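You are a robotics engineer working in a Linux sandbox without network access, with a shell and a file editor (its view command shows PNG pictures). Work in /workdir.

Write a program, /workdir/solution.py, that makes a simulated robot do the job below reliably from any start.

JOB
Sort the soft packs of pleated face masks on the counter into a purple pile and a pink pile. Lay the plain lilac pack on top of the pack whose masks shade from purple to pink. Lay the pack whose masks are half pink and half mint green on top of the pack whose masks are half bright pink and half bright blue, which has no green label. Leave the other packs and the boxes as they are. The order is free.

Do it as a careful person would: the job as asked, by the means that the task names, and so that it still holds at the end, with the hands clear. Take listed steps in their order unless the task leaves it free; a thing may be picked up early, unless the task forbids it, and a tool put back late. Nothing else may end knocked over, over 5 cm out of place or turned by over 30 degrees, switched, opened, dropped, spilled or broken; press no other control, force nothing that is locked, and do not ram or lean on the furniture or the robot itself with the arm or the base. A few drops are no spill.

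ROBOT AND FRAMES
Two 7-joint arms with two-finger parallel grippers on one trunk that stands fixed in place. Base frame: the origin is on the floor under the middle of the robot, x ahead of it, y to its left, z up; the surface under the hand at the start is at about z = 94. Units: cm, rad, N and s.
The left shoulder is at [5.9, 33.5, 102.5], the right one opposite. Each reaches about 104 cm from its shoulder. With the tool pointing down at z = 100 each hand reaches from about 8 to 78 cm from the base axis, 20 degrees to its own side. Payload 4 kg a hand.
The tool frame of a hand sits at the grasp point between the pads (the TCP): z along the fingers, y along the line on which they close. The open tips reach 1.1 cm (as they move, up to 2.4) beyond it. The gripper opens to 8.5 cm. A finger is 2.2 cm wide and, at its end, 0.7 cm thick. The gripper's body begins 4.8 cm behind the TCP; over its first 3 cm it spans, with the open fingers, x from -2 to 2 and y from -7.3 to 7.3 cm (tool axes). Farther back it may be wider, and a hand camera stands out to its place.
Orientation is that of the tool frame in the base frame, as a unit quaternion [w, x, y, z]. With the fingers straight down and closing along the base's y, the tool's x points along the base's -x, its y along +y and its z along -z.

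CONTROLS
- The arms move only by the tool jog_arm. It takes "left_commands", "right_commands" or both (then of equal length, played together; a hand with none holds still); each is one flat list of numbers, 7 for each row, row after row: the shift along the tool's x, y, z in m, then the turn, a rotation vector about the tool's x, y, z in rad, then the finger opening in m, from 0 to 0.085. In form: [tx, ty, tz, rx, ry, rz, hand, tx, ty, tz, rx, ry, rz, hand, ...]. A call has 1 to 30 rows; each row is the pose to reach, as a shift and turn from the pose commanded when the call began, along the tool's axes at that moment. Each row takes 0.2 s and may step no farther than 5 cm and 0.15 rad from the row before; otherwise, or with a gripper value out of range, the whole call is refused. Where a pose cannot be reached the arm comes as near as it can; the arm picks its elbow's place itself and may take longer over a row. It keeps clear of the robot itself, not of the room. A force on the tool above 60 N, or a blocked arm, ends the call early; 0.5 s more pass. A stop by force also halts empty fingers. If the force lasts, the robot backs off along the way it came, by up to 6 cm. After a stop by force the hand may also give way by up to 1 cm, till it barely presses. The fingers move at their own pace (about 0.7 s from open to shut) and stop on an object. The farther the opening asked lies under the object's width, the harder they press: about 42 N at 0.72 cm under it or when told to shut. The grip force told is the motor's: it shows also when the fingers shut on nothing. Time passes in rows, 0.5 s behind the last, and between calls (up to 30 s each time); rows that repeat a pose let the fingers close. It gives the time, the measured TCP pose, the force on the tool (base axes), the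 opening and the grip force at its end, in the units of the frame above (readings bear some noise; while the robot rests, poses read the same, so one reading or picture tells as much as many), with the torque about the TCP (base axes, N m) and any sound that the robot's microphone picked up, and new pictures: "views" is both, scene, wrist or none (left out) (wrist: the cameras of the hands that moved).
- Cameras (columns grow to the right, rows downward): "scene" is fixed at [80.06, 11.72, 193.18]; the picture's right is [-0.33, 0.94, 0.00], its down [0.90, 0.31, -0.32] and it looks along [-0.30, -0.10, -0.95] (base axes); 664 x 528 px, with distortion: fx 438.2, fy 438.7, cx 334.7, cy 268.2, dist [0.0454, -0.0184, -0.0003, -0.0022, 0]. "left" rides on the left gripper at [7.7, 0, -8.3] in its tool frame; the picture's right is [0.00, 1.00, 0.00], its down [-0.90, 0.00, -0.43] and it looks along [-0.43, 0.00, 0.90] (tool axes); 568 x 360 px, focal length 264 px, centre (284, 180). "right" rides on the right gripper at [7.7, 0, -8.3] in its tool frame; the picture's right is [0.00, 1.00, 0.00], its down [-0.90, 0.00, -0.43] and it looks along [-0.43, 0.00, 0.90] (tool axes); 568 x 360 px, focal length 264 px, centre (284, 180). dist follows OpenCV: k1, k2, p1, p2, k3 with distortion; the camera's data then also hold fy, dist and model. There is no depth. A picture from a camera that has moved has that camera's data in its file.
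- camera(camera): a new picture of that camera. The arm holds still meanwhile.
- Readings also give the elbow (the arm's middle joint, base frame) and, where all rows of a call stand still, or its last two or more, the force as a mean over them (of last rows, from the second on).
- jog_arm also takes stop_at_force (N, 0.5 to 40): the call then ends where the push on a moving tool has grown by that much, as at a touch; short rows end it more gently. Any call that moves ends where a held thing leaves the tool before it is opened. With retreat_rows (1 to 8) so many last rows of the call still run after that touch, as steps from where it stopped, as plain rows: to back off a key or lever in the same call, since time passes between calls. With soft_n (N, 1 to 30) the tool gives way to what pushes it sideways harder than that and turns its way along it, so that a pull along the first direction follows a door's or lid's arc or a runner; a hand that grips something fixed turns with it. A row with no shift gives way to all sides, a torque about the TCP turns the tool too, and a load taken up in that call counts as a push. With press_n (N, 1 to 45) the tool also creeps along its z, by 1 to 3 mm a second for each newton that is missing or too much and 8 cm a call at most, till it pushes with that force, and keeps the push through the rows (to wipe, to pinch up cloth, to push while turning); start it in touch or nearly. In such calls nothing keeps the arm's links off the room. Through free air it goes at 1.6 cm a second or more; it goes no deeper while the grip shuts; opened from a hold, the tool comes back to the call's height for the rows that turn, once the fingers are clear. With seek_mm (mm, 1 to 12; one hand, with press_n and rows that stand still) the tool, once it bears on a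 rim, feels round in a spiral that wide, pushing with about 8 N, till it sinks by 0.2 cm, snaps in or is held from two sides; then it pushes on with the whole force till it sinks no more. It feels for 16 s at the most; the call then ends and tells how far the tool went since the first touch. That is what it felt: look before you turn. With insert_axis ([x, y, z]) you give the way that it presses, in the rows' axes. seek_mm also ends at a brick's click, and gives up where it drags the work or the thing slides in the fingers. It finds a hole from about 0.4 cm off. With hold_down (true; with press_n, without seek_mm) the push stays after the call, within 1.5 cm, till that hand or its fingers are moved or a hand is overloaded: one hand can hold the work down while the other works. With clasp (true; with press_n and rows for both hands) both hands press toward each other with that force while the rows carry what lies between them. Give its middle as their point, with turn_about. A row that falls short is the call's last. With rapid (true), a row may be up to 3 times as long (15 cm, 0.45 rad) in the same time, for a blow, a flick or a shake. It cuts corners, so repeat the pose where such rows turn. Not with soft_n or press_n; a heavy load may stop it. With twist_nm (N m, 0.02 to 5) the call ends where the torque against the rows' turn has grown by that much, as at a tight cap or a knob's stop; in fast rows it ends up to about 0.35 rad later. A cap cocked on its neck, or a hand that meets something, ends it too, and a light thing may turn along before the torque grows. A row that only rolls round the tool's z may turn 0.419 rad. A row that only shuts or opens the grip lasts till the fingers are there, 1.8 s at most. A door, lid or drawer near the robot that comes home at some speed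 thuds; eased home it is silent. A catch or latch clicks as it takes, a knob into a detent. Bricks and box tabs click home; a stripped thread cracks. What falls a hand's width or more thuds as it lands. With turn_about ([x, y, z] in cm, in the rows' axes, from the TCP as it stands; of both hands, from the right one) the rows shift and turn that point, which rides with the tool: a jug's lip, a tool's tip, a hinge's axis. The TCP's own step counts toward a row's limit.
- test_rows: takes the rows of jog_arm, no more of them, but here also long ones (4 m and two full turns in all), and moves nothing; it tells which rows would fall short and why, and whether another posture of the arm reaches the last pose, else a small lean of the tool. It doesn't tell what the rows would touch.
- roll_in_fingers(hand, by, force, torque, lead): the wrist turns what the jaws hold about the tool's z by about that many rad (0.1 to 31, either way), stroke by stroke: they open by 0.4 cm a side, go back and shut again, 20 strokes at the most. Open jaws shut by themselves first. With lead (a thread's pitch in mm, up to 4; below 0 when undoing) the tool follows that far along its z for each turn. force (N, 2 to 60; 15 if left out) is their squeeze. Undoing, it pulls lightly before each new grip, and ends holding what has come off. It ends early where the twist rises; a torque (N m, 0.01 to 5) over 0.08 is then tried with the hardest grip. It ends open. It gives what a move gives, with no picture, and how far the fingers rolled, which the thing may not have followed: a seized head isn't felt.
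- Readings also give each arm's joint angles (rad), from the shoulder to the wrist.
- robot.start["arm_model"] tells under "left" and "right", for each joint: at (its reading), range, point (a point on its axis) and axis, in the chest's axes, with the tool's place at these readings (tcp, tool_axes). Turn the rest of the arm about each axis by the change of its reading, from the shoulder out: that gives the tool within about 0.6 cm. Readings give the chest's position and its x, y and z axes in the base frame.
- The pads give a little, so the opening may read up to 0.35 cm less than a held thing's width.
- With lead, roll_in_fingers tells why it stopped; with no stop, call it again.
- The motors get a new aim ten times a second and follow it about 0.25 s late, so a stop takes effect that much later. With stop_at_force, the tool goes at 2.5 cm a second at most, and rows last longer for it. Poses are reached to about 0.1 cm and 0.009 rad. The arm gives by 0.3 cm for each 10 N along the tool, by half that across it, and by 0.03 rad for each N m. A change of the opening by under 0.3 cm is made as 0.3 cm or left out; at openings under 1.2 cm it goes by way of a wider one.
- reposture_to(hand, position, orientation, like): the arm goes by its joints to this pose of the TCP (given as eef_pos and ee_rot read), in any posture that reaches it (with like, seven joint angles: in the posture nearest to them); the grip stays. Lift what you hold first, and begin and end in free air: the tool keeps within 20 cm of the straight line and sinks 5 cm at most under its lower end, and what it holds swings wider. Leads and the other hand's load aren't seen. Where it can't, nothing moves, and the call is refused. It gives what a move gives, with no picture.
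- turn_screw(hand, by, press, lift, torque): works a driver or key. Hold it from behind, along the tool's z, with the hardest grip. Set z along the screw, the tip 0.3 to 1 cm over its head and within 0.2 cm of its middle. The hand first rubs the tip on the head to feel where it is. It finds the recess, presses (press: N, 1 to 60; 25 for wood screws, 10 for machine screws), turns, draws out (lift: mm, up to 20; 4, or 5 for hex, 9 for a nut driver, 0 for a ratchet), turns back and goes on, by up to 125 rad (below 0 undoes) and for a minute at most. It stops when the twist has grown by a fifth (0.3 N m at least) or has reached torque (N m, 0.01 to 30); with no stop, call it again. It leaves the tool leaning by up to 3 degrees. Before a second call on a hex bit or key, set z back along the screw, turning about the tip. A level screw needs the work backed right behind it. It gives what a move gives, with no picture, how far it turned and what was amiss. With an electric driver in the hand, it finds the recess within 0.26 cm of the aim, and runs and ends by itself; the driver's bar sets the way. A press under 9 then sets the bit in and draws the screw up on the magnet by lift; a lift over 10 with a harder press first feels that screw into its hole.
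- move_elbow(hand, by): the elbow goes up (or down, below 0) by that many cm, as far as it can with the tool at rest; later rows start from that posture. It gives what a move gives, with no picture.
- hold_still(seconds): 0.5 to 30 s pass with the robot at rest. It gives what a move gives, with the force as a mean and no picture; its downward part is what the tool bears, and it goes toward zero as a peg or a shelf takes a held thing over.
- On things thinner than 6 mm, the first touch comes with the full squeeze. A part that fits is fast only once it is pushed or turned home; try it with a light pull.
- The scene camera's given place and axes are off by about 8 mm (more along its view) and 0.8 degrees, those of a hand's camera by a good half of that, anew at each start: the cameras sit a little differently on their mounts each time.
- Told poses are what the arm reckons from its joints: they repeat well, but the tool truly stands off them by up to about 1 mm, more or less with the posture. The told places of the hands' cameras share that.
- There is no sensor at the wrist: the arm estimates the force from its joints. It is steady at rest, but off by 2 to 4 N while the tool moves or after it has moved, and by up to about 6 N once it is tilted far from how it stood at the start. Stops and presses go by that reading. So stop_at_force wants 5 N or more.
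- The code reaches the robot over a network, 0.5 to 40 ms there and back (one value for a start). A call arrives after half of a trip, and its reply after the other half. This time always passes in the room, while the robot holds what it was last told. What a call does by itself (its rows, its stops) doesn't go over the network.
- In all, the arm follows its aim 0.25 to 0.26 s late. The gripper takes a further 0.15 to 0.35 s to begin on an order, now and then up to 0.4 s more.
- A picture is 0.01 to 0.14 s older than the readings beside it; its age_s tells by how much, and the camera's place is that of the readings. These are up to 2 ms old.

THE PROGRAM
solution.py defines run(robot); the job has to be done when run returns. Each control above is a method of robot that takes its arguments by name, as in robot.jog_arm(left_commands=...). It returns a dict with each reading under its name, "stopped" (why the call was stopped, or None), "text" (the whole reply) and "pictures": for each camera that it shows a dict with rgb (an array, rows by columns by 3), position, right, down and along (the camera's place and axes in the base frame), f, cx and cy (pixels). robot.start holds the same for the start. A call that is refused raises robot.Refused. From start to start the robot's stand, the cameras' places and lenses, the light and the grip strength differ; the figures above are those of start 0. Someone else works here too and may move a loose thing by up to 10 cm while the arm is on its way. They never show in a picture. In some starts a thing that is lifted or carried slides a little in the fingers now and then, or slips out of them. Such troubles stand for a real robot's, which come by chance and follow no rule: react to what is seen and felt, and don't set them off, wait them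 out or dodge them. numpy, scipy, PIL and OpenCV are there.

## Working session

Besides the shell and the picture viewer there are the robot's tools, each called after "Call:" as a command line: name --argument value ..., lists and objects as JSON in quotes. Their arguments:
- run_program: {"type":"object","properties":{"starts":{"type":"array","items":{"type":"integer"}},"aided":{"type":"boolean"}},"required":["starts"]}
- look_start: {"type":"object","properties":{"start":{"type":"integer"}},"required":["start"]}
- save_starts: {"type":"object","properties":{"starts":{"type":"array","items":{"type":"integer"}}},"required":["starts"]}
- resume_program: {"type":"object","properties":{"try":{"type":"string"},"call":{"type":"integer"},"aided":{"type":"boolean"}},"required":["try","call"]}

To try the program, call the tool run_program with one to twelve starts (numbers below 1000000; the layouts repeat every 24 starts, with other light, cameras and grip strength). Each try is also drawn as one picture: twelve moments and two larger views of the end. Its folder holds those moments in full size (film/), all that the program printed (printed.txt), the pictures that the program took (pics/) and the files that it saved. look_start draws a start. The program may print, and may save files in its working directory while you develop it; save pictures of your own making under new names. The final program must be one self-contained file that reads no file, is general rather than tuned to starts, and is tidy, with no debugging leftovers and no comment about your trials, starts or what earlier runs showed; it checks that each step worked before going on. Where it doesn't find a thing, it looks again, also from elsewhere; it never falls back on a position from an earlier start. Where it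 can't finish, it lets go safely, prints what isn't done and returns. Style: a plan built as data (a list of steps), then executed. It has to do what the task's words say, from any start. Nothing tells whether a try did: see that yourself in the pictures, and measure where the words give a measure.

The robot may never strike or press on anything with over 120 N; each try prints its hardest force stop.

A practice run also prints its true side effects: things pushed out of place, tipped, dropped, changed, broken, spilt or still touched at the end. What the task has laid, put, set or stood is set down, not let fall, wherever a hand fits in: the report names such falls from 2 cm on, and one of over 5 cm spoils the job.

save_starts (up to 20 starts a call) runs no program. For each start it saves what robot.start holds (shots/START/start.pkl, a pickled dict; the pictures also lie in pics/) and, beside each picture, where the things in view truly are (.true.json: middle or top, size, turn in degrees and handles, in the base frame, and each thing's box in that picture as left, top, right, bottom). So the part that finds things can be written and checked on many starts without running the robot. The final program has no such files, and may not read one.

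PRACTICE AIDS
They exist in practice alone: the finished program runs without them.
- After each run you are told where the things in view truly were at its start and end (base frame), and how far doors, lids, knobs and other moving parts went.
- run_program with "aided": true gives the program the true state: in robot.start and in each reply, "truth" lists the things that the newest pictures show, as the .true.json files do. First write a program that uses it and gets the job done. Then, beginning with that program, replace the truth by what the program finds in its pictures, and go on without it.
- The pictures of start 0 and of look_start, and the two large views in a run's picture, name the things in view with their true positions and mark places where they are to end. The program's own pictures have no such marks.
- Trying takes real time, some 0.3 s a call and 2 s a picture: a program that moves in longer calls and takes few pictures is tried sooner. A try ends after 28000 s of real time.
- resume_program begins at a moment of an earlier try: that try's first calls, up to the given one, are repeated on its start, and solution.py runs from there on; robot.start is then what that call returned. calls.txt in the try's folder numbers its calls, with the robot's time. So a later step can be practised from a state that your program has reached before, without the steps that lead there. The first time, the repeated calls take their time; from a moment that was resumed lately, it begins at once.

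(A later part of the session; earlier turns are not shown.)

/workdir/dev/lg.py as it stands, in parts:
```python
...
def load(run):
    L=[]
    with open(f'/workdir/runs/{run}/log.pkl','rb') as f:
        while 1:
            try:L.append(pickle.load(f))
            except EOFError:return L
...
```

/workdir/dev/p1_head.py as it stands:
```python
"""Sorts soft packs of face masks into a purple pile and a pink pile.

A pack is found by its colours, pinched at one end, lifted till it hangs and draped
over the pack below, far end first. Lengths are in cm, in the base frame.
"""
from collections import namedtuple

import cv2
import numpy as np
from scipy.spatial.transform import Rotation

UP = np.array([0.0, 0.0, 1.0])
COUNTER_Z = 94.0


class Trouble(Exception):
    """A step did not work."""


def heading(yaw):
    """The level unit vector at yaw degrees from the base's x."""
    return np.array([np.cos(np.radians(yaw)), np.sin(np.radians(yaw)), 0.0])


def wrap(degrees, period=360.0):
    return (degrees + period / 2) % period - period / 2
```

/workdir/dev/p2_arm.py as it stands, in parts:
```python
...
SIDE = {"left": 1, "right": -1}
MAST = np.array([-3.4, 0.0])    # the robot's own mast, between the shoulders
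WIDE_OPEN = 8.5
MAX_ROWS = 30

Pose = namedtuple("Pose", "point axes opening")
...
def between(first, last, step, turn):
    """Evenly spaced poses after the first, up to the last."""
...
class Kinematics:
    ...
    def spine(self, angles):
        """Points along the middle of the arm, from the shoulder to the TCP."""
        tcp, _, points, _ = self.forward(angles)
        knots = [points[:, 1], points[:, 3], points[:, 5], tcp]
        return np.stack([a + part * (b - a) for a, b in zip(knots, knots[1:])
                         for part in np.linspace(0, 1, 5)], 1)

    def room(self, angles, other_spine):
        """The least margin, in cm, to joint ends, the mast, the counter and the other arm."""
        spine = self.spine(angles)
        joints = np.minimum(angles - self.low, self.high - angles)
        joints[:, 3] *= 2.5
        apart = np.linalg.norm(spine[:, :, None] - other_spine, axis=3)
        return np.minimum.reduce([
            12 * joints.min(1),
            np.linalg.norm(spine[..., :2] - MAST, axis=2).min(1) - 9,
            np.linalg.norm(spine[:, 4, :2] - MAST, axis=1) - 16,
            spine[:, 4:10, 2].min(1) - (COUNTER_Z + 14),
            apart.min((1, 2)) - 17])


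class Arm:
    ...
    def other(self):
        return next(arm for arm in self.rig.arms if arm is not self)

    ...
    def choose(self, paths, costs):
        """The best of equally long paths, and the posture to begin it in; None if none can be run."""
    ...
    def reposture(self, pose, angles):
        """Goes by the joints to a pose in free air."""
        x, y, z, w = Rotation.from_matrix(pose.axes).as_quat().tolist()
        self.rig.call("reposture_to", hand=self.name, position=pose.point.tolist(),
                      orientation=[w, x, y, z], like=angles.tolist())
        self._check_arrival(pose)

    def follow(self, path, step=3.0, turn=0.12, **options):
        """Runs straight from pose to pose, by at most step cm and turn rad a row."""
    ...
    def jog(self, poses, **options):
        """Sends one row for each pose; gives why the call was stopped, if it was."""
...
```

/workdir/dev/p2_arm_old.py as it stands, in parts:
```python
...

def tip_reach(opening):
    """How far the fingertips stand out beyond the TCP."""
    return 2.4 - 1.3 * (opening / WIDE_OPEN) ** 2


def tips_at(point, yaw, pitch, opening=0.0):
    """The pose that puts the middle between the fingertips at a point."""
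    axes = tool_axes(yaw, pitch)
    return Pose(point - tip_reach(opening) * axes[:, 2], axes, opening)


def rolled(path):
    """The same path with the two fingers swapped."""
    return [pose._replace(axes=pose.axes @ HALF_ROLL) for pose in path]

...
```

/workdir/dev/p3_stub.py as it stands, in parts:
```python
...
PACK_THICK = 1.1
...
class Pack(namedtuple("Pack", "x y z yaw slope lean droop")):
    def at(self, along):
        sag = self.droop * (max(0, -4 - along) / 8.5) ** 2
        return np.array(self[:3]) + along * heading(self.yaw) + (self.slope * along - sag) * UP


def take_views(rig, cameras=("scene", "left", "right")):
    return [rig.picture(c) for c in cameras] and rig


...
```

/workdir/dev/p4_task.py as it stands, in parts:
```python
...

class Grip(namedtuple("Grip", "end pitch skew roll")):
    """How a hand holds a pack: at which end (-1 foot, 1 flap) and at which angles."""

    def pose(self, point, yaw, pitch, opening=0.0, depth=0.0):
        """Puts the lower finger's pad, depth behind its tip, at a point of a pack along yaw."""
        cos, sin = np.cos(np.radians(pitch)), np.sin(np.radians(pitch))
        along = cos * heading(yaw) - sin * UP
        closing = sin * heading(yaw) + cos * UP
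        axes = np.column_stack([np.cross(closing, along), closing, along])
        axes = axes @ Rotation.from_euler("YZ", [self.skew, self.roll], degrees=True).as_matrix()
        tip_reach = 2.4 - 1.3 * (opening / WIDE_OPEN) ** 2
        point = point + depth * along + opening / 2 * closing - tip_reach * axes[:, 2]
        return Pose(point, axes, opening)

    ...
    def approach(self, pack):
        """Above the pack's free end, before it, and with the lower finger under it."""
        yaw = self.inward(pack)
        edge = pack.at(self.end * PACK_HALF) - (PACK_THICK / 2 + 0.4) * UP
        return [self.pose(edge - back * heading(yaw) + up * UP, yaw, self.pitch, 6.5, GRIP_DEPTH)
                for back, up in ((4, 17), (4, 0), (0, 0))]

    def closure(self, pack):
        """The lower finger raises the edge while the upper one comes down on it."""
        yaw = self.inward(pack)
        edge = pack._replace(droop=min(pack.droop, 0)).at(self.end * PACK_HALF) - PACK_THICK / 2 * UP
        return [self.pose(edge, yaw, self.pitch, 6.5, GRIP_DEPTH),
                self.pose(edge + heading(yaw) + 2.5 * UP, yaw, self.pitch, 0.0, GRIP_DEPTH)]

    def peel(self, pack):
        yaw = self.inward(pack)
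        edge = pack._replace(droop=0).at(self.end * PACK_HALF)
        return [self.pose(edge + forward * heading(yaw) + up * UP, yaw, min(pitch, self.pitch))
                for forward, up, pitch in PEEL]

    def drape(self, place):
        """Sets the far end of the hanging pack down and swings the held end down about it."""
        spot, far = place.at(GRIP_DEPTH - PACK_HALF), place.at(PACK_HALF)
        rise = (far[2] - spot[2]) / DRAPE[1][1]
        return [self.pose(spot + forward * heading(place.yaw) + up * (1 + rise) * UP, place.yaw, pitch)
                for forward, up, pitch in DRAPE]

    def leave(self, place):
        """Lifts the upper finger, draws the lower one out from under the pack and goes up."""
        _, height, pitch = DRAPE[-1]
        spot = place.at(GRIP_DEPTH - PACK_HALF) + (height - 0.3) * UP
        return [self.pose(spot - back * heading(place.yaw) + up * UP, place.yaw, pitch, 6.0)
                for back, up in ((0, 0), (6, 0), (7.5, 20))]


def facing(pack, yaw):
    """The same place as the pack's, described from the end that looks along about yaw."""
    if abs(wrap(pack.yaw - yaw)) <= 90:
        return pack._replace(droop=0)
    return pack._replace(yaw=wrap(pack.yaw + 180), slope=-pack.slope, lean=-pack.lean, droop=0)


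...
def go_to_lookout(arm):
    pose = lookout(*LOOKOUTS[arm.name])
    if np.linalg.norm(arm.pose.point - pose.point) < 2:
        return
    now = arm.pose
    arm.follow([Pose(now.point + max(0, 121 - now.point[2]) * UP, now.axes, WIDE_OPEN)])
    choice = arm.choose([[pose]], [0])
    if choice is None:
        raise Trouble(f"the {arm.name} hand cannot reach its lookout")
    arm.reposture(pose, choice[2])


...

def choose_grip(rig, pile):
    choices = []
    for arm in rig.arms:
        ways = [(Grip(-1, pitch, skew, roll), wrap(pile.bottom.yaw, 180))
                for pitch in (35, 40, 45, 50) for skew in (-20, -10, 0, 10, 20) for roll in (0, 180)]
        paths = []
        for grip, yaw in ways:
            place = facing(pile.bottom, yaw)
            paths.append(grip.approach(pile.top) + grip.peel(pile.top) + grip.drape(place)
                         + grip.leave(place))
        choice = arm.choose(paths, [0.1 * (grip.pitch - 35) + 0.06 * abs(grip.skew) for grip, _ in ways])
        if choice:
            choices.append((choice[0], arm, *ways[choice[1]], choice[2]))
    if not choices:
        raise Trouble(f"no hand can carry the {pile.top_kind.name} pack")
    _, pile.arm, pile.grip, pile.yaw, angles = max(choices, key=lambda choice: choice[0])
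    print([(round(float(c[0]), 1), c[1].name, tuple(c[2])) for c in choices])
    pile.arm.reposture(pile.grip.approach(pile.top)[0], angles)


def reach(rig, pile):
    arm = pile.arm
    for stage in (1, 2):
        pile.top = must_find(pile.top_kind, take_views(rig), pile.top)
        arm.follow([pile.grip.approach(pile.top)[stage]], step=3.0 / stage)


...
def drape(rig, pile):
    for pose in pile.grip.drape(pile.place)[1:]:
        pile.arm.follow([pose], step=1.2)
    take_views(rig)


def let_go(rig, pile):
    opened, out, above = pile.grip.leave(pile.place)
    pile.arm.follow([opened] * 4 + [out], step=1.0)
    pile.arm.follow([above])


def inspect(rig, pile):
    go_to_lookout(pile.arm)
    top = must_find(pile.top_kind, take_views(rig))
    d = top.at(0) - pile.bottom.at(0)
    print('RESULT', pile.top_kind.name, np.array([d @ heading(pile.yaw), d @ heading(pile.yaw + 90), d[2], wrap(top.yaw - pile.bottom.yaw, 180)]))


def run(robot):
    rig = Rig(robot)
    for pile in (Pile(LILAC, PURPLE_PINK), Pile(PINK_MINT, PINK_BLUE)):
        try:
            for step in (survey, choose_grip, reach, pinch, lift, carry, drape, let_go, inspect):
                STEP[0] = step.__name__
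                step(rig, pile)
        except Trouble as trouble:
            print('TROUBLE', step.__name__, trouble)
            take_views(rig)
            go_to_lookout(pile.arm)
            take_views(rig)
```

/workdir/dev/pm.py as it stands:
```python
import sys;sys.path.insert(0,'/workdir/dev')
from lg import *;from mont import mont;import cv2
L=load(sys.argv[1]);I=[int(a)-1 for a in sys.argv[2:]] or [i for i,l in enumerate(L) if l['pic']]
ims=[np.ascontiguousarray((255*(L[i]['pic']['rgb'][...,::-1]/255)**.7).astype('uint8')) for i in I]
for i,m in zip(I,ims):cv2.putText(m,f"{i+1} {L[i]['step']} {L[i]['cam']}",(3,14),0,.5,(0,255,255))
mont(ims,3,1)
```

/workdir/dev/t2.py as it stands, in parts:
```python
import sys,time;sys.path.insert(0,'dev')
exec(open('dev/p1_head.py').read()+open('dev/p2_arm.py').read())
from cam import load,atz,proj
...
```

Call:
run_program --starts '[10]' --aided true

```text
start 10: the program ran to its end; ended at 182 s after 83 calls; force stops 0; side effects: masks lilac was dropped, not set down; lilac mask pack was let fall 5 cm into its place; picture: runs/018_start10/film.png
truly, at the start (base frame, cm): lilac mask pack middle [45.0, 17.0, 101.3], turned -90.0 degrees; purple and pink mask pack middle [76.6, -9.8, 96.2], turned 23.0 degrees; pink and green mask pack middle [45.1, -11.0, 100.5], turned -90.0 degrees; pink and blue mask pack middle [83.2, 16.3, 96.0], turned 101.0 degrees; soap box middle [50.5, 17.0, 99.1], turned -90.0 degrees; soap box middle [43.5, 17.0, 95.7], turned -90.0 degrees; pink sweets box middle [43.5, -11.0, 96.7], turned 0.0 degrees; soap box middle [50.5, 17.0, 95.7], turned -90.0 degrees; berry chew bar middle [45.5, -11.0, 95.2], turned 0.0 degrees; berry chew bar middle [48.0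, -11.0, 95.2], turned 1.0 degrees; kitchen scale tare button middle [50.9, 37.5, 95.9], slid to -0.0 (shut 0.0, open 0.2); kitchen scale middle [59.5, 43.0, 94.9], turned -90.0 degrees; green-label mask pack middle [77.0, -2.0, 95.5], turned 6.0 degrees; green-label mask pack middle [79.4, 27.8, 95.2], turned 95.0 degrees
truly, at the end (base frame, cm): lilac mask pack middle [41.1, 26.9, 95.0]; purple and pink mask pack middle [76.6, -9.8, 96.2], turned 23.0 degrees; pink and green mask pack middle [45.1, -10.1, 99.9]; pink and blue mask pack middle [83.2, 16.3, 96.0], turned 101.0 degrees; soap box middle [44.0, 14.0, 99.1], turned -88.0 degrees; soap box middle [50.4, 16.6, 99.1], turned -86.0 degrees; soap box middle [43.8, 15.9, 95.7], turned -89.0 degrees; soap box middle [50.5, 17.0, 95.7], turned -90.0 degrees; kitchen scale tare button middle [50.9, 37.5, 95.9], slid to -0.0 (shut 0.0, open 0.2); pink sweets box middle [44.2, -12.0, 96.7], turned -4.0 degrees; berry chew bar middle [43.7, -11.9, 95.2], turned -4.0 degrees; berry chew bar middle [46.2, -12.1, 95.2], turned -3.0 degrees; kitchen scale middle [59.5, 43.0, 94.9], turned -90.0 degrees
truly, parts that move: kitchen scale tare button slides from 0 (shut) to 2 (open) mm: -0 at the start, -0 to -0 on the way, -0 at the end
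7 10 [dz-0.9 o7.07 F1.7 top101.1] [dz-1.1 o7.12 F9.0 top101.5] [dz-1.2 o0.77 F9.6 top103.5] [dz2.2 o0.64 F-1.2 top104.9] [dz-1.0 o8.48 F-0.2 top101.5] [dz4.0 o8.48 F-1.6 top101.1] [45.5, -11.0, 99.7]
7 6 [dz-1.0 o7.01 F3.6 top101.0] [dz-1.0 o7.01 F6.5 top101.0] [dz-1.3 o0.51 F5.8 top102.5] [dz2.3 o0.48 F-2.0 top105.7] [dz-1.2 o8.61 F4.2 top102.2] [dz4.0 o8.51 F-1.0 top101.9] [45.4, -9.6, 99.8]
MOVED 29 x pink sweets box [ 43.7 -11.1  96.7] [ 44.3 -12.3  96.7]
8.3 10 [dz-1.1 o8.51 F-0.2 top101.6] [dz-1.2 o8.61 F10.1 top101.5] [dz-1.1 o0.32 F9.5 top103.3] [dz2.3 o0.24 F-3.4 top106.0] [dz-1.2 o8.51 F1.6 top102.4] [dz4.0 o8.51 F-1.1 top102.0] [45.9, -11.4, 100.0]
5.5 10 [dz-0.9 o5.52 F1.4 top101.7] [dz-1.0 o5.63 F8.9 top101.6] [dz-1.3 o0.61 F10.0 top103.8] [dz2.0 o0.51 F-0.9 top107.1] [dz-1.2 o8.51 F1.9 top102.1] [dz4.0 o8.51 F-1.6 top101.9] [45.1, -10.1, 99.9]
7 10 [dz-0.7 o7.01 F2.5 top101.8] [dz-0.9 o7.15 F7.1 top101.8] [dz-0.9 o0.64 F9.7 top103.4] [dz2.6 o0.61 F-1.4 top106.9] [dz-1.1 o8.51 F2.2 top103.5] [dz3.9 o8.51 F1.7 top102.6] [44.6, 19.3, 100.8]
7 6 [dz-0.8 o7.01 F0.9 top102.5] [dz-0.9 o7.12 F5.8 top102.4] [dz-0.7 o0.4 F5.7 top102.8] [dz3.0 o0.48 F0.3 top106.2] [dz-0.8 o8.48 F2.4 top102.6] [dz4.1 o8.48 F-0.5 top102.3] [44.4, 20.7, 100.3]
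8.3 10 [dz-1.0 o8.51 F2.4 top102.5] [dz-1.1 o8.56 F10.1 top102.6] [dz-1.1 o0.4 F11.2 top105.6] [dz2.3 o0.32 F-1.5 top109.1] [dz-1.2 o8.56 F5.6 top109.0] [dz3.8 o8.51 F-3.5 top109.6] [43.3, 21.6, 102.2]
!! 81 180.7 ['stopped in row 3 (left hand): the held thing left the tool; the commanded pose is now the measured one']
the left arm stopped: stopped in row 3 (left hand): the held thing left the tool; the commanded pose is now the measured one [dz-1.0 o5.52 F2.9 top96.8] [dz-1.1 o5.63 F8.7 top96.8] [dz-1.1 o0.0 F10.5 top96.9]
```

```bash
cd /workdir && cat runs/018_start10/printed.txt | cut -c1-260 | head -30; python3 - <<'E'
import sys;sys.path.insert(0,'dev')
from lg import *;import os
os.system('python3 dev/pm.py 018_start10 '+' '.join(str(i+1) for i,l in enumerate(load('018_start10')) if l['pic'] and l['cam']!='scene'))
import cv2;m=cv2.imread('dev/v.png');cv2.imwrite('dev/v.png',cv2.resize(m,None,fx=.75,fy=.75,interpolation=cv2.INTER_AREA))
E
```

```text
7 10 [dz-0.9 o7.07 F1.7 top101.1] [dz-1.1 o7.12 F9.0 top101.5] [dz-1.2 o0.77 F9.6 top103.5] [dz2.2 o0.64 F-1.2 top104.9] [dz-1.0 o8.48 F-0.2 top101.5] [dz4.0 o8.48 F-1.6 top101.1] [45.5, -11.0, 99.7]
7 6 [dz-1.0 o7.01 F3.6 top101.0] [dz-1.0 o7.01 F6.5 top101.0] [dz-1.3 o0.51 F5.8 top102.5] [dz2.3 o0.48 F-2.0 top105.7] [dz-1.2 o8.61 F4.2 top102.2] [dz4.0 o8.51 F-1.0 top101.9] [45.4, -9.6, 99.8]
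MOVED 29 x pink sweets box [ 43.7 -11.1  96.7] [ 44.3 -12.3  96.7]
8.3 10 [dz-1.1 o8.51 F-0.2 top101.6] [dz-1.2 o8.61 F10.1 top101.5] [dz-1.1 o0.32 F9.5 top103.3] [dz2.3 o0.24 F-3.4 top106.0] [dz-1.2 o8.51 F1.6 top102.4] [dz4.0 o8.51 F-1.1 top102.0] [45.9, -11.4, 100.0]
5.5 10 [dz-0.9 o5.52 F1.4 top101.7] [dz-1.0 o5.63 F8.9 top101.6] [dz-1.3 o0.61 F10.0 top103.8] [dz2.0 o0.51 F-0.9 top107.1] [dz-1.2 o8.51 F1.9 top102.1] [dz4.0 o8.51 F-1.6 top101.9] [45.1, -10.1, 99.9]
7 10 [dz-0.7 o7.01 F2.5 top101.8] [dz-0.9 o7.15 F7.1 top101.8] [dz-0.9 o0.64 F9.7 top103.4] [dz2.6 o0.61 F-1.4 top106.9] [dz-1.1 o8.51 F2.2 top103.5] [dz3.9 o8.51 F1.7 top102.6] [44.6, 19.3, 100.8]
7 6 [dz-0.8 o7.01 F0.9 top102.5] [dz-0.9 o7.12 F5.8 top102.4] [dz-0.7 o0.4 F5.7 top102.8] [dz3.0 o0.48 F0.3 top106.2] [dz-0.8 o8.48 F2.4 top102.6] [dz4.1 o8.48 F-0.5 top102.3] [44.4, 20.7, 100.3]
8.3 10 [dz-1.0 o8.51 F2.4 top102.5] [dz-1.1 o8.56 F10.1 top102.6] [dz-1.1 o0.4 F11.2 top105.6] [dz2.3 o0.32 F-1.5 top109.1] [dz-1.2 o8.56 F5.6 top109.0] [dz3.8 o8.51 F-3.5 top109.6] [43.3, 21.6, 102.2]
!! 81 180.7 ['stopped in row 3 (left hand): the held thing left the tool; the commanded pose is now the measured one']
the left arm stopped: stopped in row 3 (left hand): the held thing left the tool; the commanded pose is now the measured one [dz-1.0 o5.52 F2.9 top96.8] [dz-1.1 o5.63 F8.7 top96.8] [dz-1.1 o0.0 F10.5 top96.9]
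```

View /workdir/dev/v.png

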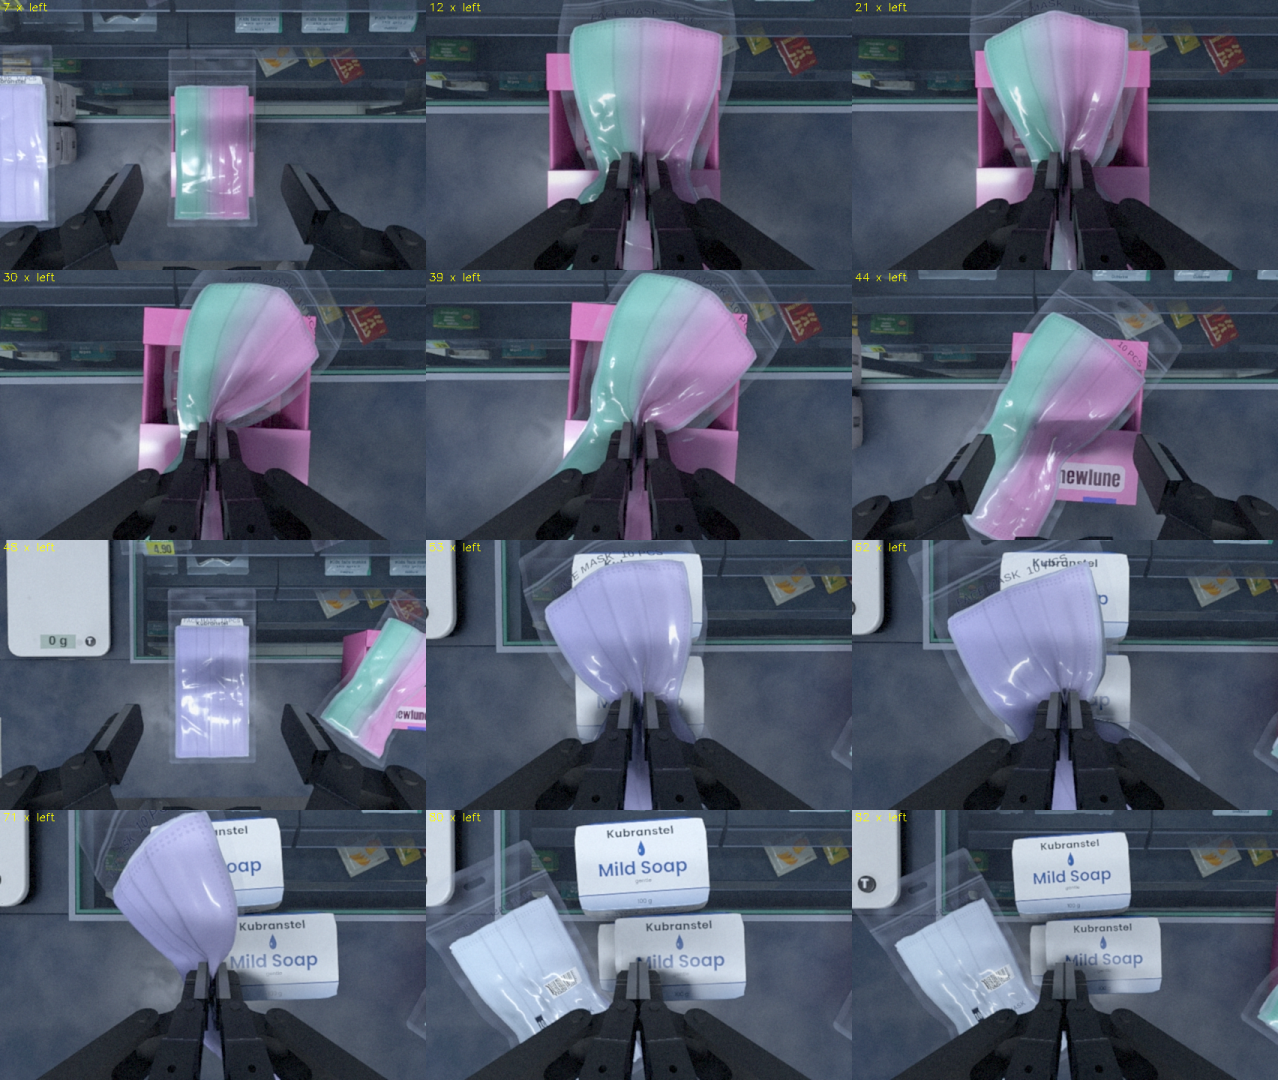

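```bash
cd /workdir && python3 - <<'E'
s=open('dev/p2_arm.py').read()
s=s.replace("""        apart = np.linalg.norm(spine[:, :, None] - other_spine, axis=3)
""","""        apart = np.linalg.norm(spine[:, :, None] - other_spine, axis=3) - GIRTH - GIRTH[:, None]
""").replace("apart.min((1, 2)) - 17])","apart.min((1, 2))])")
s=s.replace("WIDE_OPEN = 8.5\n","GIRTH = np.array([8.5] * 14 + [3.0])    # room kept round each point of an arm's spine\nWIDE_OPEN = 8.5\n")
open('dev/p2_arm.py','w').write(s)
s=open('dev/p4_task.py').read()
s=s.replace('''class Grip(''','''def tip_reach(opening):
    """How far the fingertips stand out beyond the TCP."""
    return 2.4 - 1.3 * (opening / WIDE_OPEN) ** 2


def from_above(point, yaw, pitch, opening=0.0):
    """Puts both fingertips, side by side, on a level surface round a point."""
    cos, sin = np.cos(np.radians(pitch)), np.sin(np.radians(pitch))
    along, top = cos * heading(yaw) - sin * UP, sin * heading(yaw) + cos * UP
    axes = np.column_stack([top, np.cross(along, top), along])
    return Pose(point + 1.1 * cos * UP - tip_reach(opening) * along, axes, opening)


class Grip(''').replace("        tip_reach = 2.4 - 1.3 * (opening / WIDE_OPEN) ** 2\n","").replace("tip_reach * axes","tip_reach(opening) * axes")
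s=s.replace('''def let_go(''','''def hold_down(rig, pile):
    helper, point = pile.arm.other, pile.place.at(2.5) + PACK_THICK * UP
    sight = point - helper.joints.points[1]
    ways = [(np.degrees(np.arctan2(sight[1], sight[0])) - SIDE[helper.name] * turn, pitch)
            for turn in (0, 25, 50) for pitch in (45, 60, 75)]
    paths = [[from_above(point + up * UP - 0.4 * max(up, 0) * heading(yaw), yaw, pitch, opening)
              for up, opening in ((15, WIDE_OPEN), (1.5, 0), (-1.3, 0))] for yaw, pitch in ways]
    choice = helper.choose(paths, [0.02 * abs(pitch - 60) for _, pitch in ways])
    if choice is None:
        raise Trouble("the free hand cannot reach the pile")
    print('helper', round(float(choice.merit), 1), np.array(ways[choice.number]))
    pile.hover, near, pressed = paths[choice.number]
    helper.reposture(pile.hover, choice.angles)
    take_views(rig, [helper.name])
    helper.follow([near], step=2.0)
    helper.jog(between(near, pressed, 0.25, 0.1), stop_at_force=5)


def let_go(''')
s=s.replace("""    pile.arm.follow([above])
""","""    pile.arm.follow([above])
    pile.arm.other.follow([pile.hover._replace(opening=0), pile.hover], step=2.0)
    take_views(rig, [pile.arm.other.name])
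""").replace("""    go_to_lookout(pile.arm)
    top =""","""    go_to_lookout(pile.arm.other)
    go_to_lookout(pile.arm)
    top =""").replace("drape, let_go","drape, hold_down, let_go")
s=s.replace("pitch, 6.0)\n                for back, up in ((0, 0), (6, 0), (7.5, 20))]","pitch, 4.0)\n                for back, up in ((0, 0), (6.5, 0), (8, 20))]")
s=s.replace("edge + heading(yaw) + 2.5 * UP","edge + 0.4 * heading(yaw) + 2.5 * UP")
open('dev/p4_task.py','w').write(s)
E
cat dev/p1_head.py dev/p2_arm.py dev/p3_stub.py dev/p4_task.py dev/dbg.py > solution.py; python3 dev/fake.py 0 1 2 3 | grep -v RESULT
```

```text
[(2.1, 'left', (-1, 35, 20, 180))]
helper 3.6 [46.7 60. ]
[(0.2, 'left', (-1, 50, 10, 180)), (2.5, 'right', (-1, 40, 10, 0))]
helper 1.3 [-59.  45.]
0 cpu 9.0 t 78.60000000000004
[(1.9, 'left', (-1, 50, 0, 180))]
helper 3.7 [44.2 60. ]
[(-1.0, 'left', (-1, 50, 0, 180)), (1.6, 'right', (-1, 35, 0, 0))]
helper 1.5 [-63.5  60. ]
miss ['inspect'] [1.2]
miss ['inspect'] [8.]
1 cpu 9.9 t 78.40000000000003
[(2.8, 'left', (-1, 35, 10, 180))]
helper 3.6 [41.7 60. ]
[(3.1, 'left', (-1, 35, 0, 180)), (3.0, 'right', (-1, 40, 0, 0))]
TROUBLE hold_down the free hand cannot reach the pile
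2 cpu 9.8 t 66.4
[(2.5, 'left', (-1, 35, 10, 180))]
helper 3.7 [42.9 60. ]
[(1.5, 'left', (-1, 50, 0, 180)), (3.2, 'right', (-1, 40, 0, 0))]
helper 1.1 [-62.6  45. ]
miss ['inspect'] [3.3]
3 cpu 9.5 t 78.80000000000003
```

```bash
cd /workdir && python3 - <<'E'
s=open('dev/p4_task.py').read()
s=s.replace("place.at(2.5)","place.at(4.0)").replace("((15, WIDE_OPEN)","((18, WIDE_OPEN)").replace("121 - now","117 - now")
a=s.index("def choose_grip");b=s.index("def reach(")
s=s[:a]+'''def choose_grip(rig, pile):
    ways = [(Grip(-1, pitch, skew, roll), wrap(pile.bottom.yaw, 180))
            for pitch in (35, 40, 45, 50) for skew in (-20, -10, 0, 10, 20) for roll in (0, 180)]
    paths = []
    for grip, yaw in ways:
        place = facing(pile.bottom, yaw)
        paths.append(grip.approach(pile.top) + grip.peel(pile.top) + grip.drape(place)
                     + grip.leave(place))
    for arm in sorted(rig.arms, key=lambda arm: -SIDE[arm.name] * pile.top.y):
        choice = arm.choose(paths, [0.1 * (grip.pitch - 35) + 0.06 * abs(grip.skew) for grip, _ in ways])
        if choice:
            pile.arm, (pile.grip, pile.yaw) = arm, ways[choice.number]
            print(round(float(choice.merit), 1), arm.name, tuple(pile.grip), end=' ')
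            return arm.reposture(paths[choice.number][0], choice.angles)
    raise Trouble(f"no hand can carry the {pile.top_kind.name} pack")


'''+s[b:]
open('dev/p4_task.py','w').write(s)
E
cat dev/p1_head.py dev/p2_arm.py dev/p3_stub.py dev/p4_task.py dev/dbg.py > solution.py; python3 dev/fake.py 0 1 2 3 | grep -v RESULT
```

```text
2.1 left (-1, 35, 20, 180) helper 3.6 [45.5 60. ]
2.4 right (-1, 40, 10, 0) helper 2.6 [-58.6  45. ]
0 cpu 6.0 t 78.80000000000003
1.9 left (-1, 50, 0, 180) helper 3.7 [42.9 60. ]
1.6 right (-1, 35, 0, 0) helper 2.6 [-63.  45.]
1 cpu 6.7 t 78.80000000000003
2.8 left (-1, 35, 10, 180) helper 3.6 [40.5 60. ]
3.1 right (-1, 35, 0, 0) TROUBLE hold_down the free hand cannot reach the pile
2 cpu 6.3 t 66.20000000000002
2.5 left (-1, 35, 10, 180) helper 3.6 [41.6 60. ]
3.0 right (-1, 40, 0, 0) helper 2.4 [-62.2  45. ]
3 cpu 6.2 t 79.00000000000003
```

Call:
run_program --starts '[8,9,10,11]' --aided true

```text
start 8: the program ran to its end; ended at 139 s after 94 calls; force stops 0; side effects: none; picture: runs/019_start8/film.png
truly, at the start (base frame, cm): lilac mask pack middle [40.0, 22.0, 101.3], turned -90.0 degrees; purple and pink mask pack middle [71.6, -4.8, 96.2], turned 23.0 degrees; pink and green mask pack middle [40.1, -6.0, 100.5], turned -90.0 degrees; pink and blue mask pack middle [78.2, 21.3, 96.0], turned 101.0 degrees; soap box middle [38.5, 22.0, 99.1], turned -90.0 degrees; soap box middle [45.5, 22.0, 99.1], turned -90.0 degrees; soap box middle [38.5, 22.0, 95.7], turned -90.0 degrees; soap box middle [45.5, 22.0, 95.7], turned -90.0 degrees; pink sweets box middle [38.5, -6.0, 96.7], turned 0.0 degrees; berry chew bar middle [38.0, -6.0, 95.2], turned -1.0 degrees; berry chew bar middle [40.5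, -6.0, 95.2], turned 0.0 degrees; berry chew bar middle [43.0, -6.0, 95.2], turned 1.0 degrees; kitchen scale tare button middle [45.9, 42.5, 95.9], slid to -0.0 (shut 0.0, open 0.2); kitchen scale middle [54.5, 48.0, 94.9], turned -90.0 degrees; green-label mask pack middle [72.0, 3.0, 95.5], turned 6.0 degrees; green-label mask pack middle [74.4, 32.8, 95.2], turned 95.0 degrees
truly, at the end (base frame, cm): lilac mask pack middle [67.8, 3.1, 96.0]; purple and pink mask pack middle [71.3, -4.6, 95.6]; pink and green mask pack middle [74.7, 21.1, 96.5]; pink and blue mask pack middle [76.9, 23.5, 95.9], turned 106.0 degrees; kitchen scale tare button middle [45.9, 42.5, 95.9], slid to -0.0 (shut 0.0, open 0.2); kitchen scale middle [54.5, 48.0, 94.9], turned -90.0 degrees; soap box middle [45.5, 22.0, 99.1], turned -90.0 degrees; soap box middle [38.5, 22.0, 99.1], turned -90.0 degrees; soap box middle [45.5, 22.0, 95.7], turned -90.0 degrees; soap box middle [38.5, 22.0, 95.7], turned -90.0 degrees
truly, parts that move: kitchen scale tare button slides from 0 (shut) to 2 (open) mm: -0 at the start, -0 to -0 on the way, -0 at the end
2.1 left (-1, 35, 20, 180) helper 3.6 [45.5 60. ]
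RESULT lilac [-8.6 -0.3  0.4  0.2]
2.4 right (-1, 40, 10, 0) MOVED 67 carry pink and blue mask pack [77.7 22.2 96. ] [77.  23.4 95.9]
helper 2.5 [-57.9  45. ]
RESULT pink and green [-3.2 -0.4  0.5 -2.8]

start 9: the program ran to its end; ended at 135 s after 94 calls; force stops 0; side effects: none; picture: runs/019_start9/film.png
truly, at the start (base frame, cm): lilac mask pack middle [35.0, 17.0, 101.3], turned -90.0 degrees; purple and pink mask pack middle [66.6, -9.8, 96.2], turned 23.0 degrees; pink and green mask pack middle [35.1, -11.0, 100.5], turned -90.0 degrees; pink and blue mask pack middle [73.2, 16.3, 96.0], turned 101.0 degrees; soap box middle [40.5, 17.0, 99.1], turned -90.0 degrees; soap box middle [40.5, 17.0, 95.7], turned -90.0 degrees; soap box middle [33.5, 17.0, 95.7], turned -90.0 degrees; pink sweets box middle [33.5, -11.0, 96.7], turned 0.0 degrees; kitchen scale tare button middle [40.9, 37.5, 95.9], slid to -0.0 (shut 0.0, open 0.2); kitchen scale middle [49.5, 43.0, 94.9], turned -90.0 degrees; green-label mask pack middle [67.0, -2.0, 95.5], turned 6.0 degrees; green-label mask pack middle [69.4, 27.8, 95.2], turned 95.0 degrees; kids mask pack middle [78.2, -11.2, 96.4], turned 128.0 degrees; white mask pack middle [80.8, 1.5, 95.3], turned -167.0 degrees
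truly, at the end (base frame, cm): lilac mask pack middle [66.7, -9.6, 96.5]; purple and pink mask pack middle [66.4, -9.6, 95.7]; pink and green mask pack middle [73.1, 16.4, 96.1]; pink and blue mask pack middle [73.0, 16.3, 95.2]; kitchen scale tare button middle [40.9, 37.5, 95.9], slid to -0.0 (shut 0.0, open 0.2); kitchen scale middle [49.5, 43.0, 94.9], turned -90.0 degrees; soap box middle [40.5, 17.0, 99.1], turned -90.0 degrees; soap box middle [33.5, 17.0, 99.1], turned -90.0 degrees; soap box middle [40.5, 17.0, 95.7], turned -90.0 degrees
truly, parts that move: kitchen scale tare button slides from 0 (shut) to 2 (open) mm: -0 at the start, -0 to -0 on the way, -0 at the end
1.9 left (-1, 50, 0, 180) helper 3.7 [42.9 60. ]
RESULT lilac [0.  0.3 0.6 0.1]
1.5 right (-1, 35, 0, 0) helper 2.5 [-62.3  45. ]
MOVED 83 hold_down pink and blue mask pack [73.1 16.6 95.9] [73.1 16.3 95.3]
RESULT pink and green [-0.1 -0.1  0.1  0.5]

start 10: the program ran to its end; ended at 118 s after 87 calls; force stops 0; side effects: none; picture: runs/019_start10/film.png
truly, at the start (base frame, cm): lilac mask pack middle [45.0, 17.0, 101.3], turned -90.0 degrees; purple and pink mask pack middle [76.6, -9.8, 96.2], turned 23.0 degrees; pink and green mask pack middle [45.1, -11.0, 100.5], turned -90.0 degrees; pink and blue mask pack middle [83.2, 16.3, 96.0], turned 101.0 degrees; soap box middle [50.5, 17.0, 99.1], turned -90.0 degrees; soap box middle [43.5, 17.0, 95.7], turned -90.0 degrees; pink sweets box middle [43.5, -11.0, 96.7], turned 0.0 degrees; soap box middle [50.5, 17.0, 95.7], turned -90.0 degrees; berry chew bar middle [45.5, -11.0, 95.2], turned 0.0 degrees; berry chew bar middle [48.0, -11.0, 95.2], turned 1.0 degrees; kitchen scale tare button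 middle [50.9, 37.5, 95.9], slid to -0.0 (shut 0.0, open 0.2); kitchen scale middle [59.5, 43.0, 94.9], turned -90.0 degrees; green-label mask pack middle [77.0, -2.0, 95.5], turned 6.0 degrees; green-label mask pack middle [79.4, 27.8, 95.2], turned 95.0 degrees
truly, at the end (base frame, cm): lilac mask pack middle [73.1, -2.7, 96.0]; purple and pink mask pack middle [75.6, -8.1, 95.6]; pink and green mask pack middle [81.3, 18.6, 96.7]; pink and blue mask pack middle [82.1, 18.9, 95.9], turned 101.0 degrees; kitchen scale tare button middle [50.9, 37.5, 95.9], slid to -0.0 (shut 0.0, open 0.2); kitchen scale middle [59.5, 43.0, 94.9], turned -90.0 degrees; soap box middle [43.5, 17.0, 99.1], turned -90.0 degrees; soap box middle [50.5, 17.0, 99.1], turned -90.0 degrees; soap box middle [43.5, 17.0, 95.7], turned -90.0 degrees; soap box middle [50.5, 17.0, 95.7], turned -90.0 degrees; pink sweets box middle [43.5, -11.0, 96.7], turned 0.0 degrees
truly, parts that move: kitchen scale tare button slides from 0 (shut) to 2 (open) mm: -0 at the start, -0 to -0 on the way, -0 at the end
2.9 left (-1, 35, 10, 180) helper 3.6 [40.5 60. ]
MOVED 39 let_go purple and pink mask pack [76.4 -9.7 95.9] [75.6 -8.1 96. ]
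RESULT lilac [-7.9 -0.5  0.4 -4.7]
1.4 right (-1, 50, 10, 0) MOVED 61 reach lilac mask pack [73.  -2.7 96.6] [73.  -2.6 96. ]
MOVED 61 reach pink and blue mask pack [82.8 17.2 96. ] [82.1 19.  95.9]
TROUBLE hold_down the free hand cannot reach the pile

start 11: the program ran to its end; ended at 146 s after 99 calls; force stops 0; side effects: none; picture: runs/019_start11/film.png
truly, at the start (base frame, cm): lilac mask pack middle [40.0, 17.0, 101.3], turned -90.0 degrees; purple and pink mask pack middle [71.6, -9.8, 96.2], turned 23.0 degrees; pink and green mask pack middle [40.1, -11.0, 100.5], turned -90.0 degrees; pink and blue mask pack middle [78.2, 16.3, 96.0], turned 101.0 degrees; pink sweets box middle [38.5, -11.0, 96.7], turned 0.0 degrees; soap box middle [45.5, 17.0, 99.1], turned -90.0 degrees; berry chew bar middle [43.0, -11.0, 95.2], turned 1.0 degrees; berry chew bar middle [40.5, -11.0, 95.2], turned 0.0 degrees; berry chew bar middle [38.0, -11.0, 95.2], turned -1.0 degrees; soap box middle [45.5, 17.0, 95.7], turned -90.0 degrees; kitchen scale tare button middle [45.9, 37.5, 95.9], slid to -0.0 (shut 0.0, open 0.2); kitchen scale middle [54.5, 43.0, 94.9], turned -90.0 degrees; green-label mask pack middle [72.0, -2.1, 95.5], turned 6.0 degrees; green-label mask pack middle [74.4, 27.8, 95.2], turned 95.0 degrees; kids mask pack middle [83.2, -11.2, 96.4], turned 128.0 degrees
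truly, at the end (base frame, cm): lilac mask pack middle [70.5, -8.6, 96.5]; purple and pink mask pack middle [70.6, -8.7, 95.7]; pink and green mask pack middle [69.3, 15.2, 95.3]; pink and blue mask pack middle [77.4, 16.5, 95.2]; kitchen scale tare button middle [45.9, 37.5, 95.9], slid to -0.0 (shut 0.0, open 0.2); kitchen scale middle [54.5, 43.0, 94.9], turned -90.0 degrees; soap box middle [45.5, 17.0, 99.1], turned -90.0 degrees; soap box middle [38.5, 17.0, 99.1], turned -90.0 degrees; soap box middle [45.5, 17.0, 95.7], turned -90.0 degrees; soap box middle [38.5, 17.0, 95.7], turned -90.0 degrees; pink sweets box middle [38.5, -11.0, 96.7], turned 0.0 degrees
truly, parts that move: kitchen scale tare button slides from 0 (shut) to 2 (open) mm: -0 at the start, -0 to -0 on the way, -0 at the end
2.5 left (-1, 35, 10, 180) helper 3.7 [41.6 60. ]
MOVED 39 let_go purple and pink mask pack [71.5 -9.7 95.9] [71.2 -8.8 96. ]
TROUBLE inspect reposture_to was refused: it found no way there; nothing moved
2.9 right (-1, 40, 0, 0) helper 2.4 [-62.1  45. ]
MOVED 87 hold_down pink and blue mask pack [78.  16.7 95.9] [78.  16.5 95.2]
RESULT pink and green [-8.9  0.5 -0.7 -2.8]
```

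```bash
cd /workdir && for r in 8 9 10 11; do grep -E "hold_down jog" runs/019_start$r/trace.txt | awk 'NR%2==0' | cut -c1-95; done; python3 dev/lg.py 019_start8 left | sed -n '7,8p;15,18p'; python3 dev/lg.py 019_start10 left | sed -n '15,18p';  python3 dev/lg.py 019_start11 right | tail -5 | head -4; grep inspect runs/019_start11/trace.txt | head -3;  python3 dev/pm.py 019_start8 36 42 84
```

```text
38 hold_down jog_ 52.7 right [72.3 -9.4 99.2] op 0.0 F [-0.8, -0.2, 1.7] q [ 0.3  0.7  0.1  1.2
83 hold_down jog_ 120.0 left [80.7 24.3 99.4] op 0.0 F [-0.9, 0.7, 4.0] q [-0.5  1.2 -1.4  0.9 
38 hold_down jog_ 53.9 right [ 67.3 -14.3  99.3] op 0.0 F [0.7, 1.0, -1.2] q [-0.4  0.9 -1.2  1
83 hold_down jog_ 114.1 left [76.2 18.8 99.3] op 0.0 F [0.3, 0.3, -1.1] q [-0.5  1.2 -1.4  1.1 
38 hold_down jog_ 53.0 right [ 77.3 -14.3  99.2] op 0.0 F [-0.7, 0.9, 0.9] q [-0.3  1.1 -1.3  1
38 hold_down jog_ 53.6 right [ 72.3 -14.3  99.1] op 0.0 F [-1.3, -1.2, 1.2] q [-0.4  1.  -1.3  
87 hold_down jog_ 124.7 left [81.2 18.8 99.4] op 0.0 F [0.2, -0.8, 1.6] q [-0.4  1.2 -1.3  0.8 
16 reach 21 [ 32.9  22.3 101.1] 6.48 c [ 6.3 -3.2  0.2]
17 pinch 25 [ 30.9  22.  101.8] 0.28 c [ 7.9 -3.4 -0.4] flap [19.4 -8.3 -0.9] foot [-0.9  6.8  1.8] [-5.5 -4.1  1.6] 103.9
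30 drape 42 [ 68.5   2.5 101.2] 0.2 c [ 7.9 -2.2 -2.2] flap [19.4 -6.3 -3.9] foot [-1.   6.9  2.7] [-5.  -4.3  1.4] 104.1
31 drape 43 [68.2  3.4 98.1] 0.24 c [ 8.2 -2.3 -0. ] flap [20.  -6.5 -0.7] foot [-1.2  6.7  3.1] [-5.2 -4.1  1.3] 101.5
37 hold_d 50 [68.2  3.4 98.1] 0.24 c [ 8.2 -2.4 -0.1] flap [19.8 -6.7 -0.8] foot [-1.2  6.3  3.5] [-5.2 -4.1  1.2] 101.8
39 let_go 56 [66.2  8.1 99.2] 4.0 c [ 7.5 -3.3 -1.6] flap [19.3 -7.8 -2.6] foot [-1.8  6.9  0.8] [-6.4 -4.5 -0.3] 100.2
37 hold_d 50 [73.1 -1.6 98.1] 0.32 c [ 8.7 -1.9 -0.3] flap [20.9 -4.8 -1.2] foot [-1.6  6.5  2.5] [-4.4 -5.1  1.4] 100.9
39 let_go 56 [71.1  3.  99.2] 4.0 c [ 7.9 -2.2 -1.7] flap [20.2 -5.1 -2.9] foot [-2.6  6.8  0.7] [-5.7 -5.3 -0.3] 100.2
40 let_go 58 [ 70.7   4.5 119.1] 4.0 c [  7.3  -2.4 -22.4] flap [ 19.3  -6.  -22.6] foot [ -2.8   7.4 -22.4] [ -6.5  -4.3 -24.4] 98.2
41 let_go 62 [ 70.7   4.5 119.1] 4.0 c [  7.3  -2.3 -22.4] flap [ 19.3  -6.  -22.8] foot [ -2.7   7.5 -22.3] [ -6.5  -4.1 -24.3] 98.1
80 drape 114 [69.3 14.9 96.9] 0.35 c [8.5 0.  0.4] flap [20.9  0.1  1. ] foot [-3.4  6.1  1.7] [-3.2 -6.2  2.3] 99.5
84 hold_d 119 [69.3 14.9 97. ] 0.32 c [8.5 0.1 0.3] flap [20.8  0.3  0.9] foot [-3.5  6.1  1.6] [-3.2 -6.2  2.2] 99.5
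88 let_go 128 [64.4 13.8 97.9] 4.0 c [ 7.6  0.2 -1.7] flap [20.   0.4 -1.3] foot [-4.6  6.4  0.3] [-4.3 -6.2  0.8] 99.0
89 let_go 130 [ 63.   13.4 117.9] 4.0 c [  6.5   0.5 -22.6] flap [ 19.   -0.1 -21.6] foot [ -5.8   7.4 -22.9] [ -6.4  -5.  -22.2] 97.2
43 inspect jog_ 63.0 right [ 67.4 -18.6 117.3] op 8.51 F [0.2, 0.5, -0.2] q [-0.4  0.8 -1.4  0.9  0.8  1.4  0.1] 
44 inspect repo 67.2 right [ 42.9 -41.5 129. ] op 8.51 F [0.7, -0.4, 0.4] q [-1.5  0.7 -1.5  1.1 -0.3  1.7  1.3] 
45 inspect jog_ 68.7 left [ 64.5   6.  120.5] op 8.51 F [0.5, -1.7, -1.7] q [-2.4 -0.5 -2.1  1.3  1.8 -1.3 -0.1] Traceback (most recent call last):
  File "/workdir/dev/pm.py", line 4, in <module>
    ims=[np.ascontiguousarray((255*(L[i]['pic']['rgb'][...,::-1]/255)**.7).astype('uint8')) for i in I]
                                    ~~~~~~~~~~~^^^^^^^
TypeError: 'NoneType' object is not subscriptable
```

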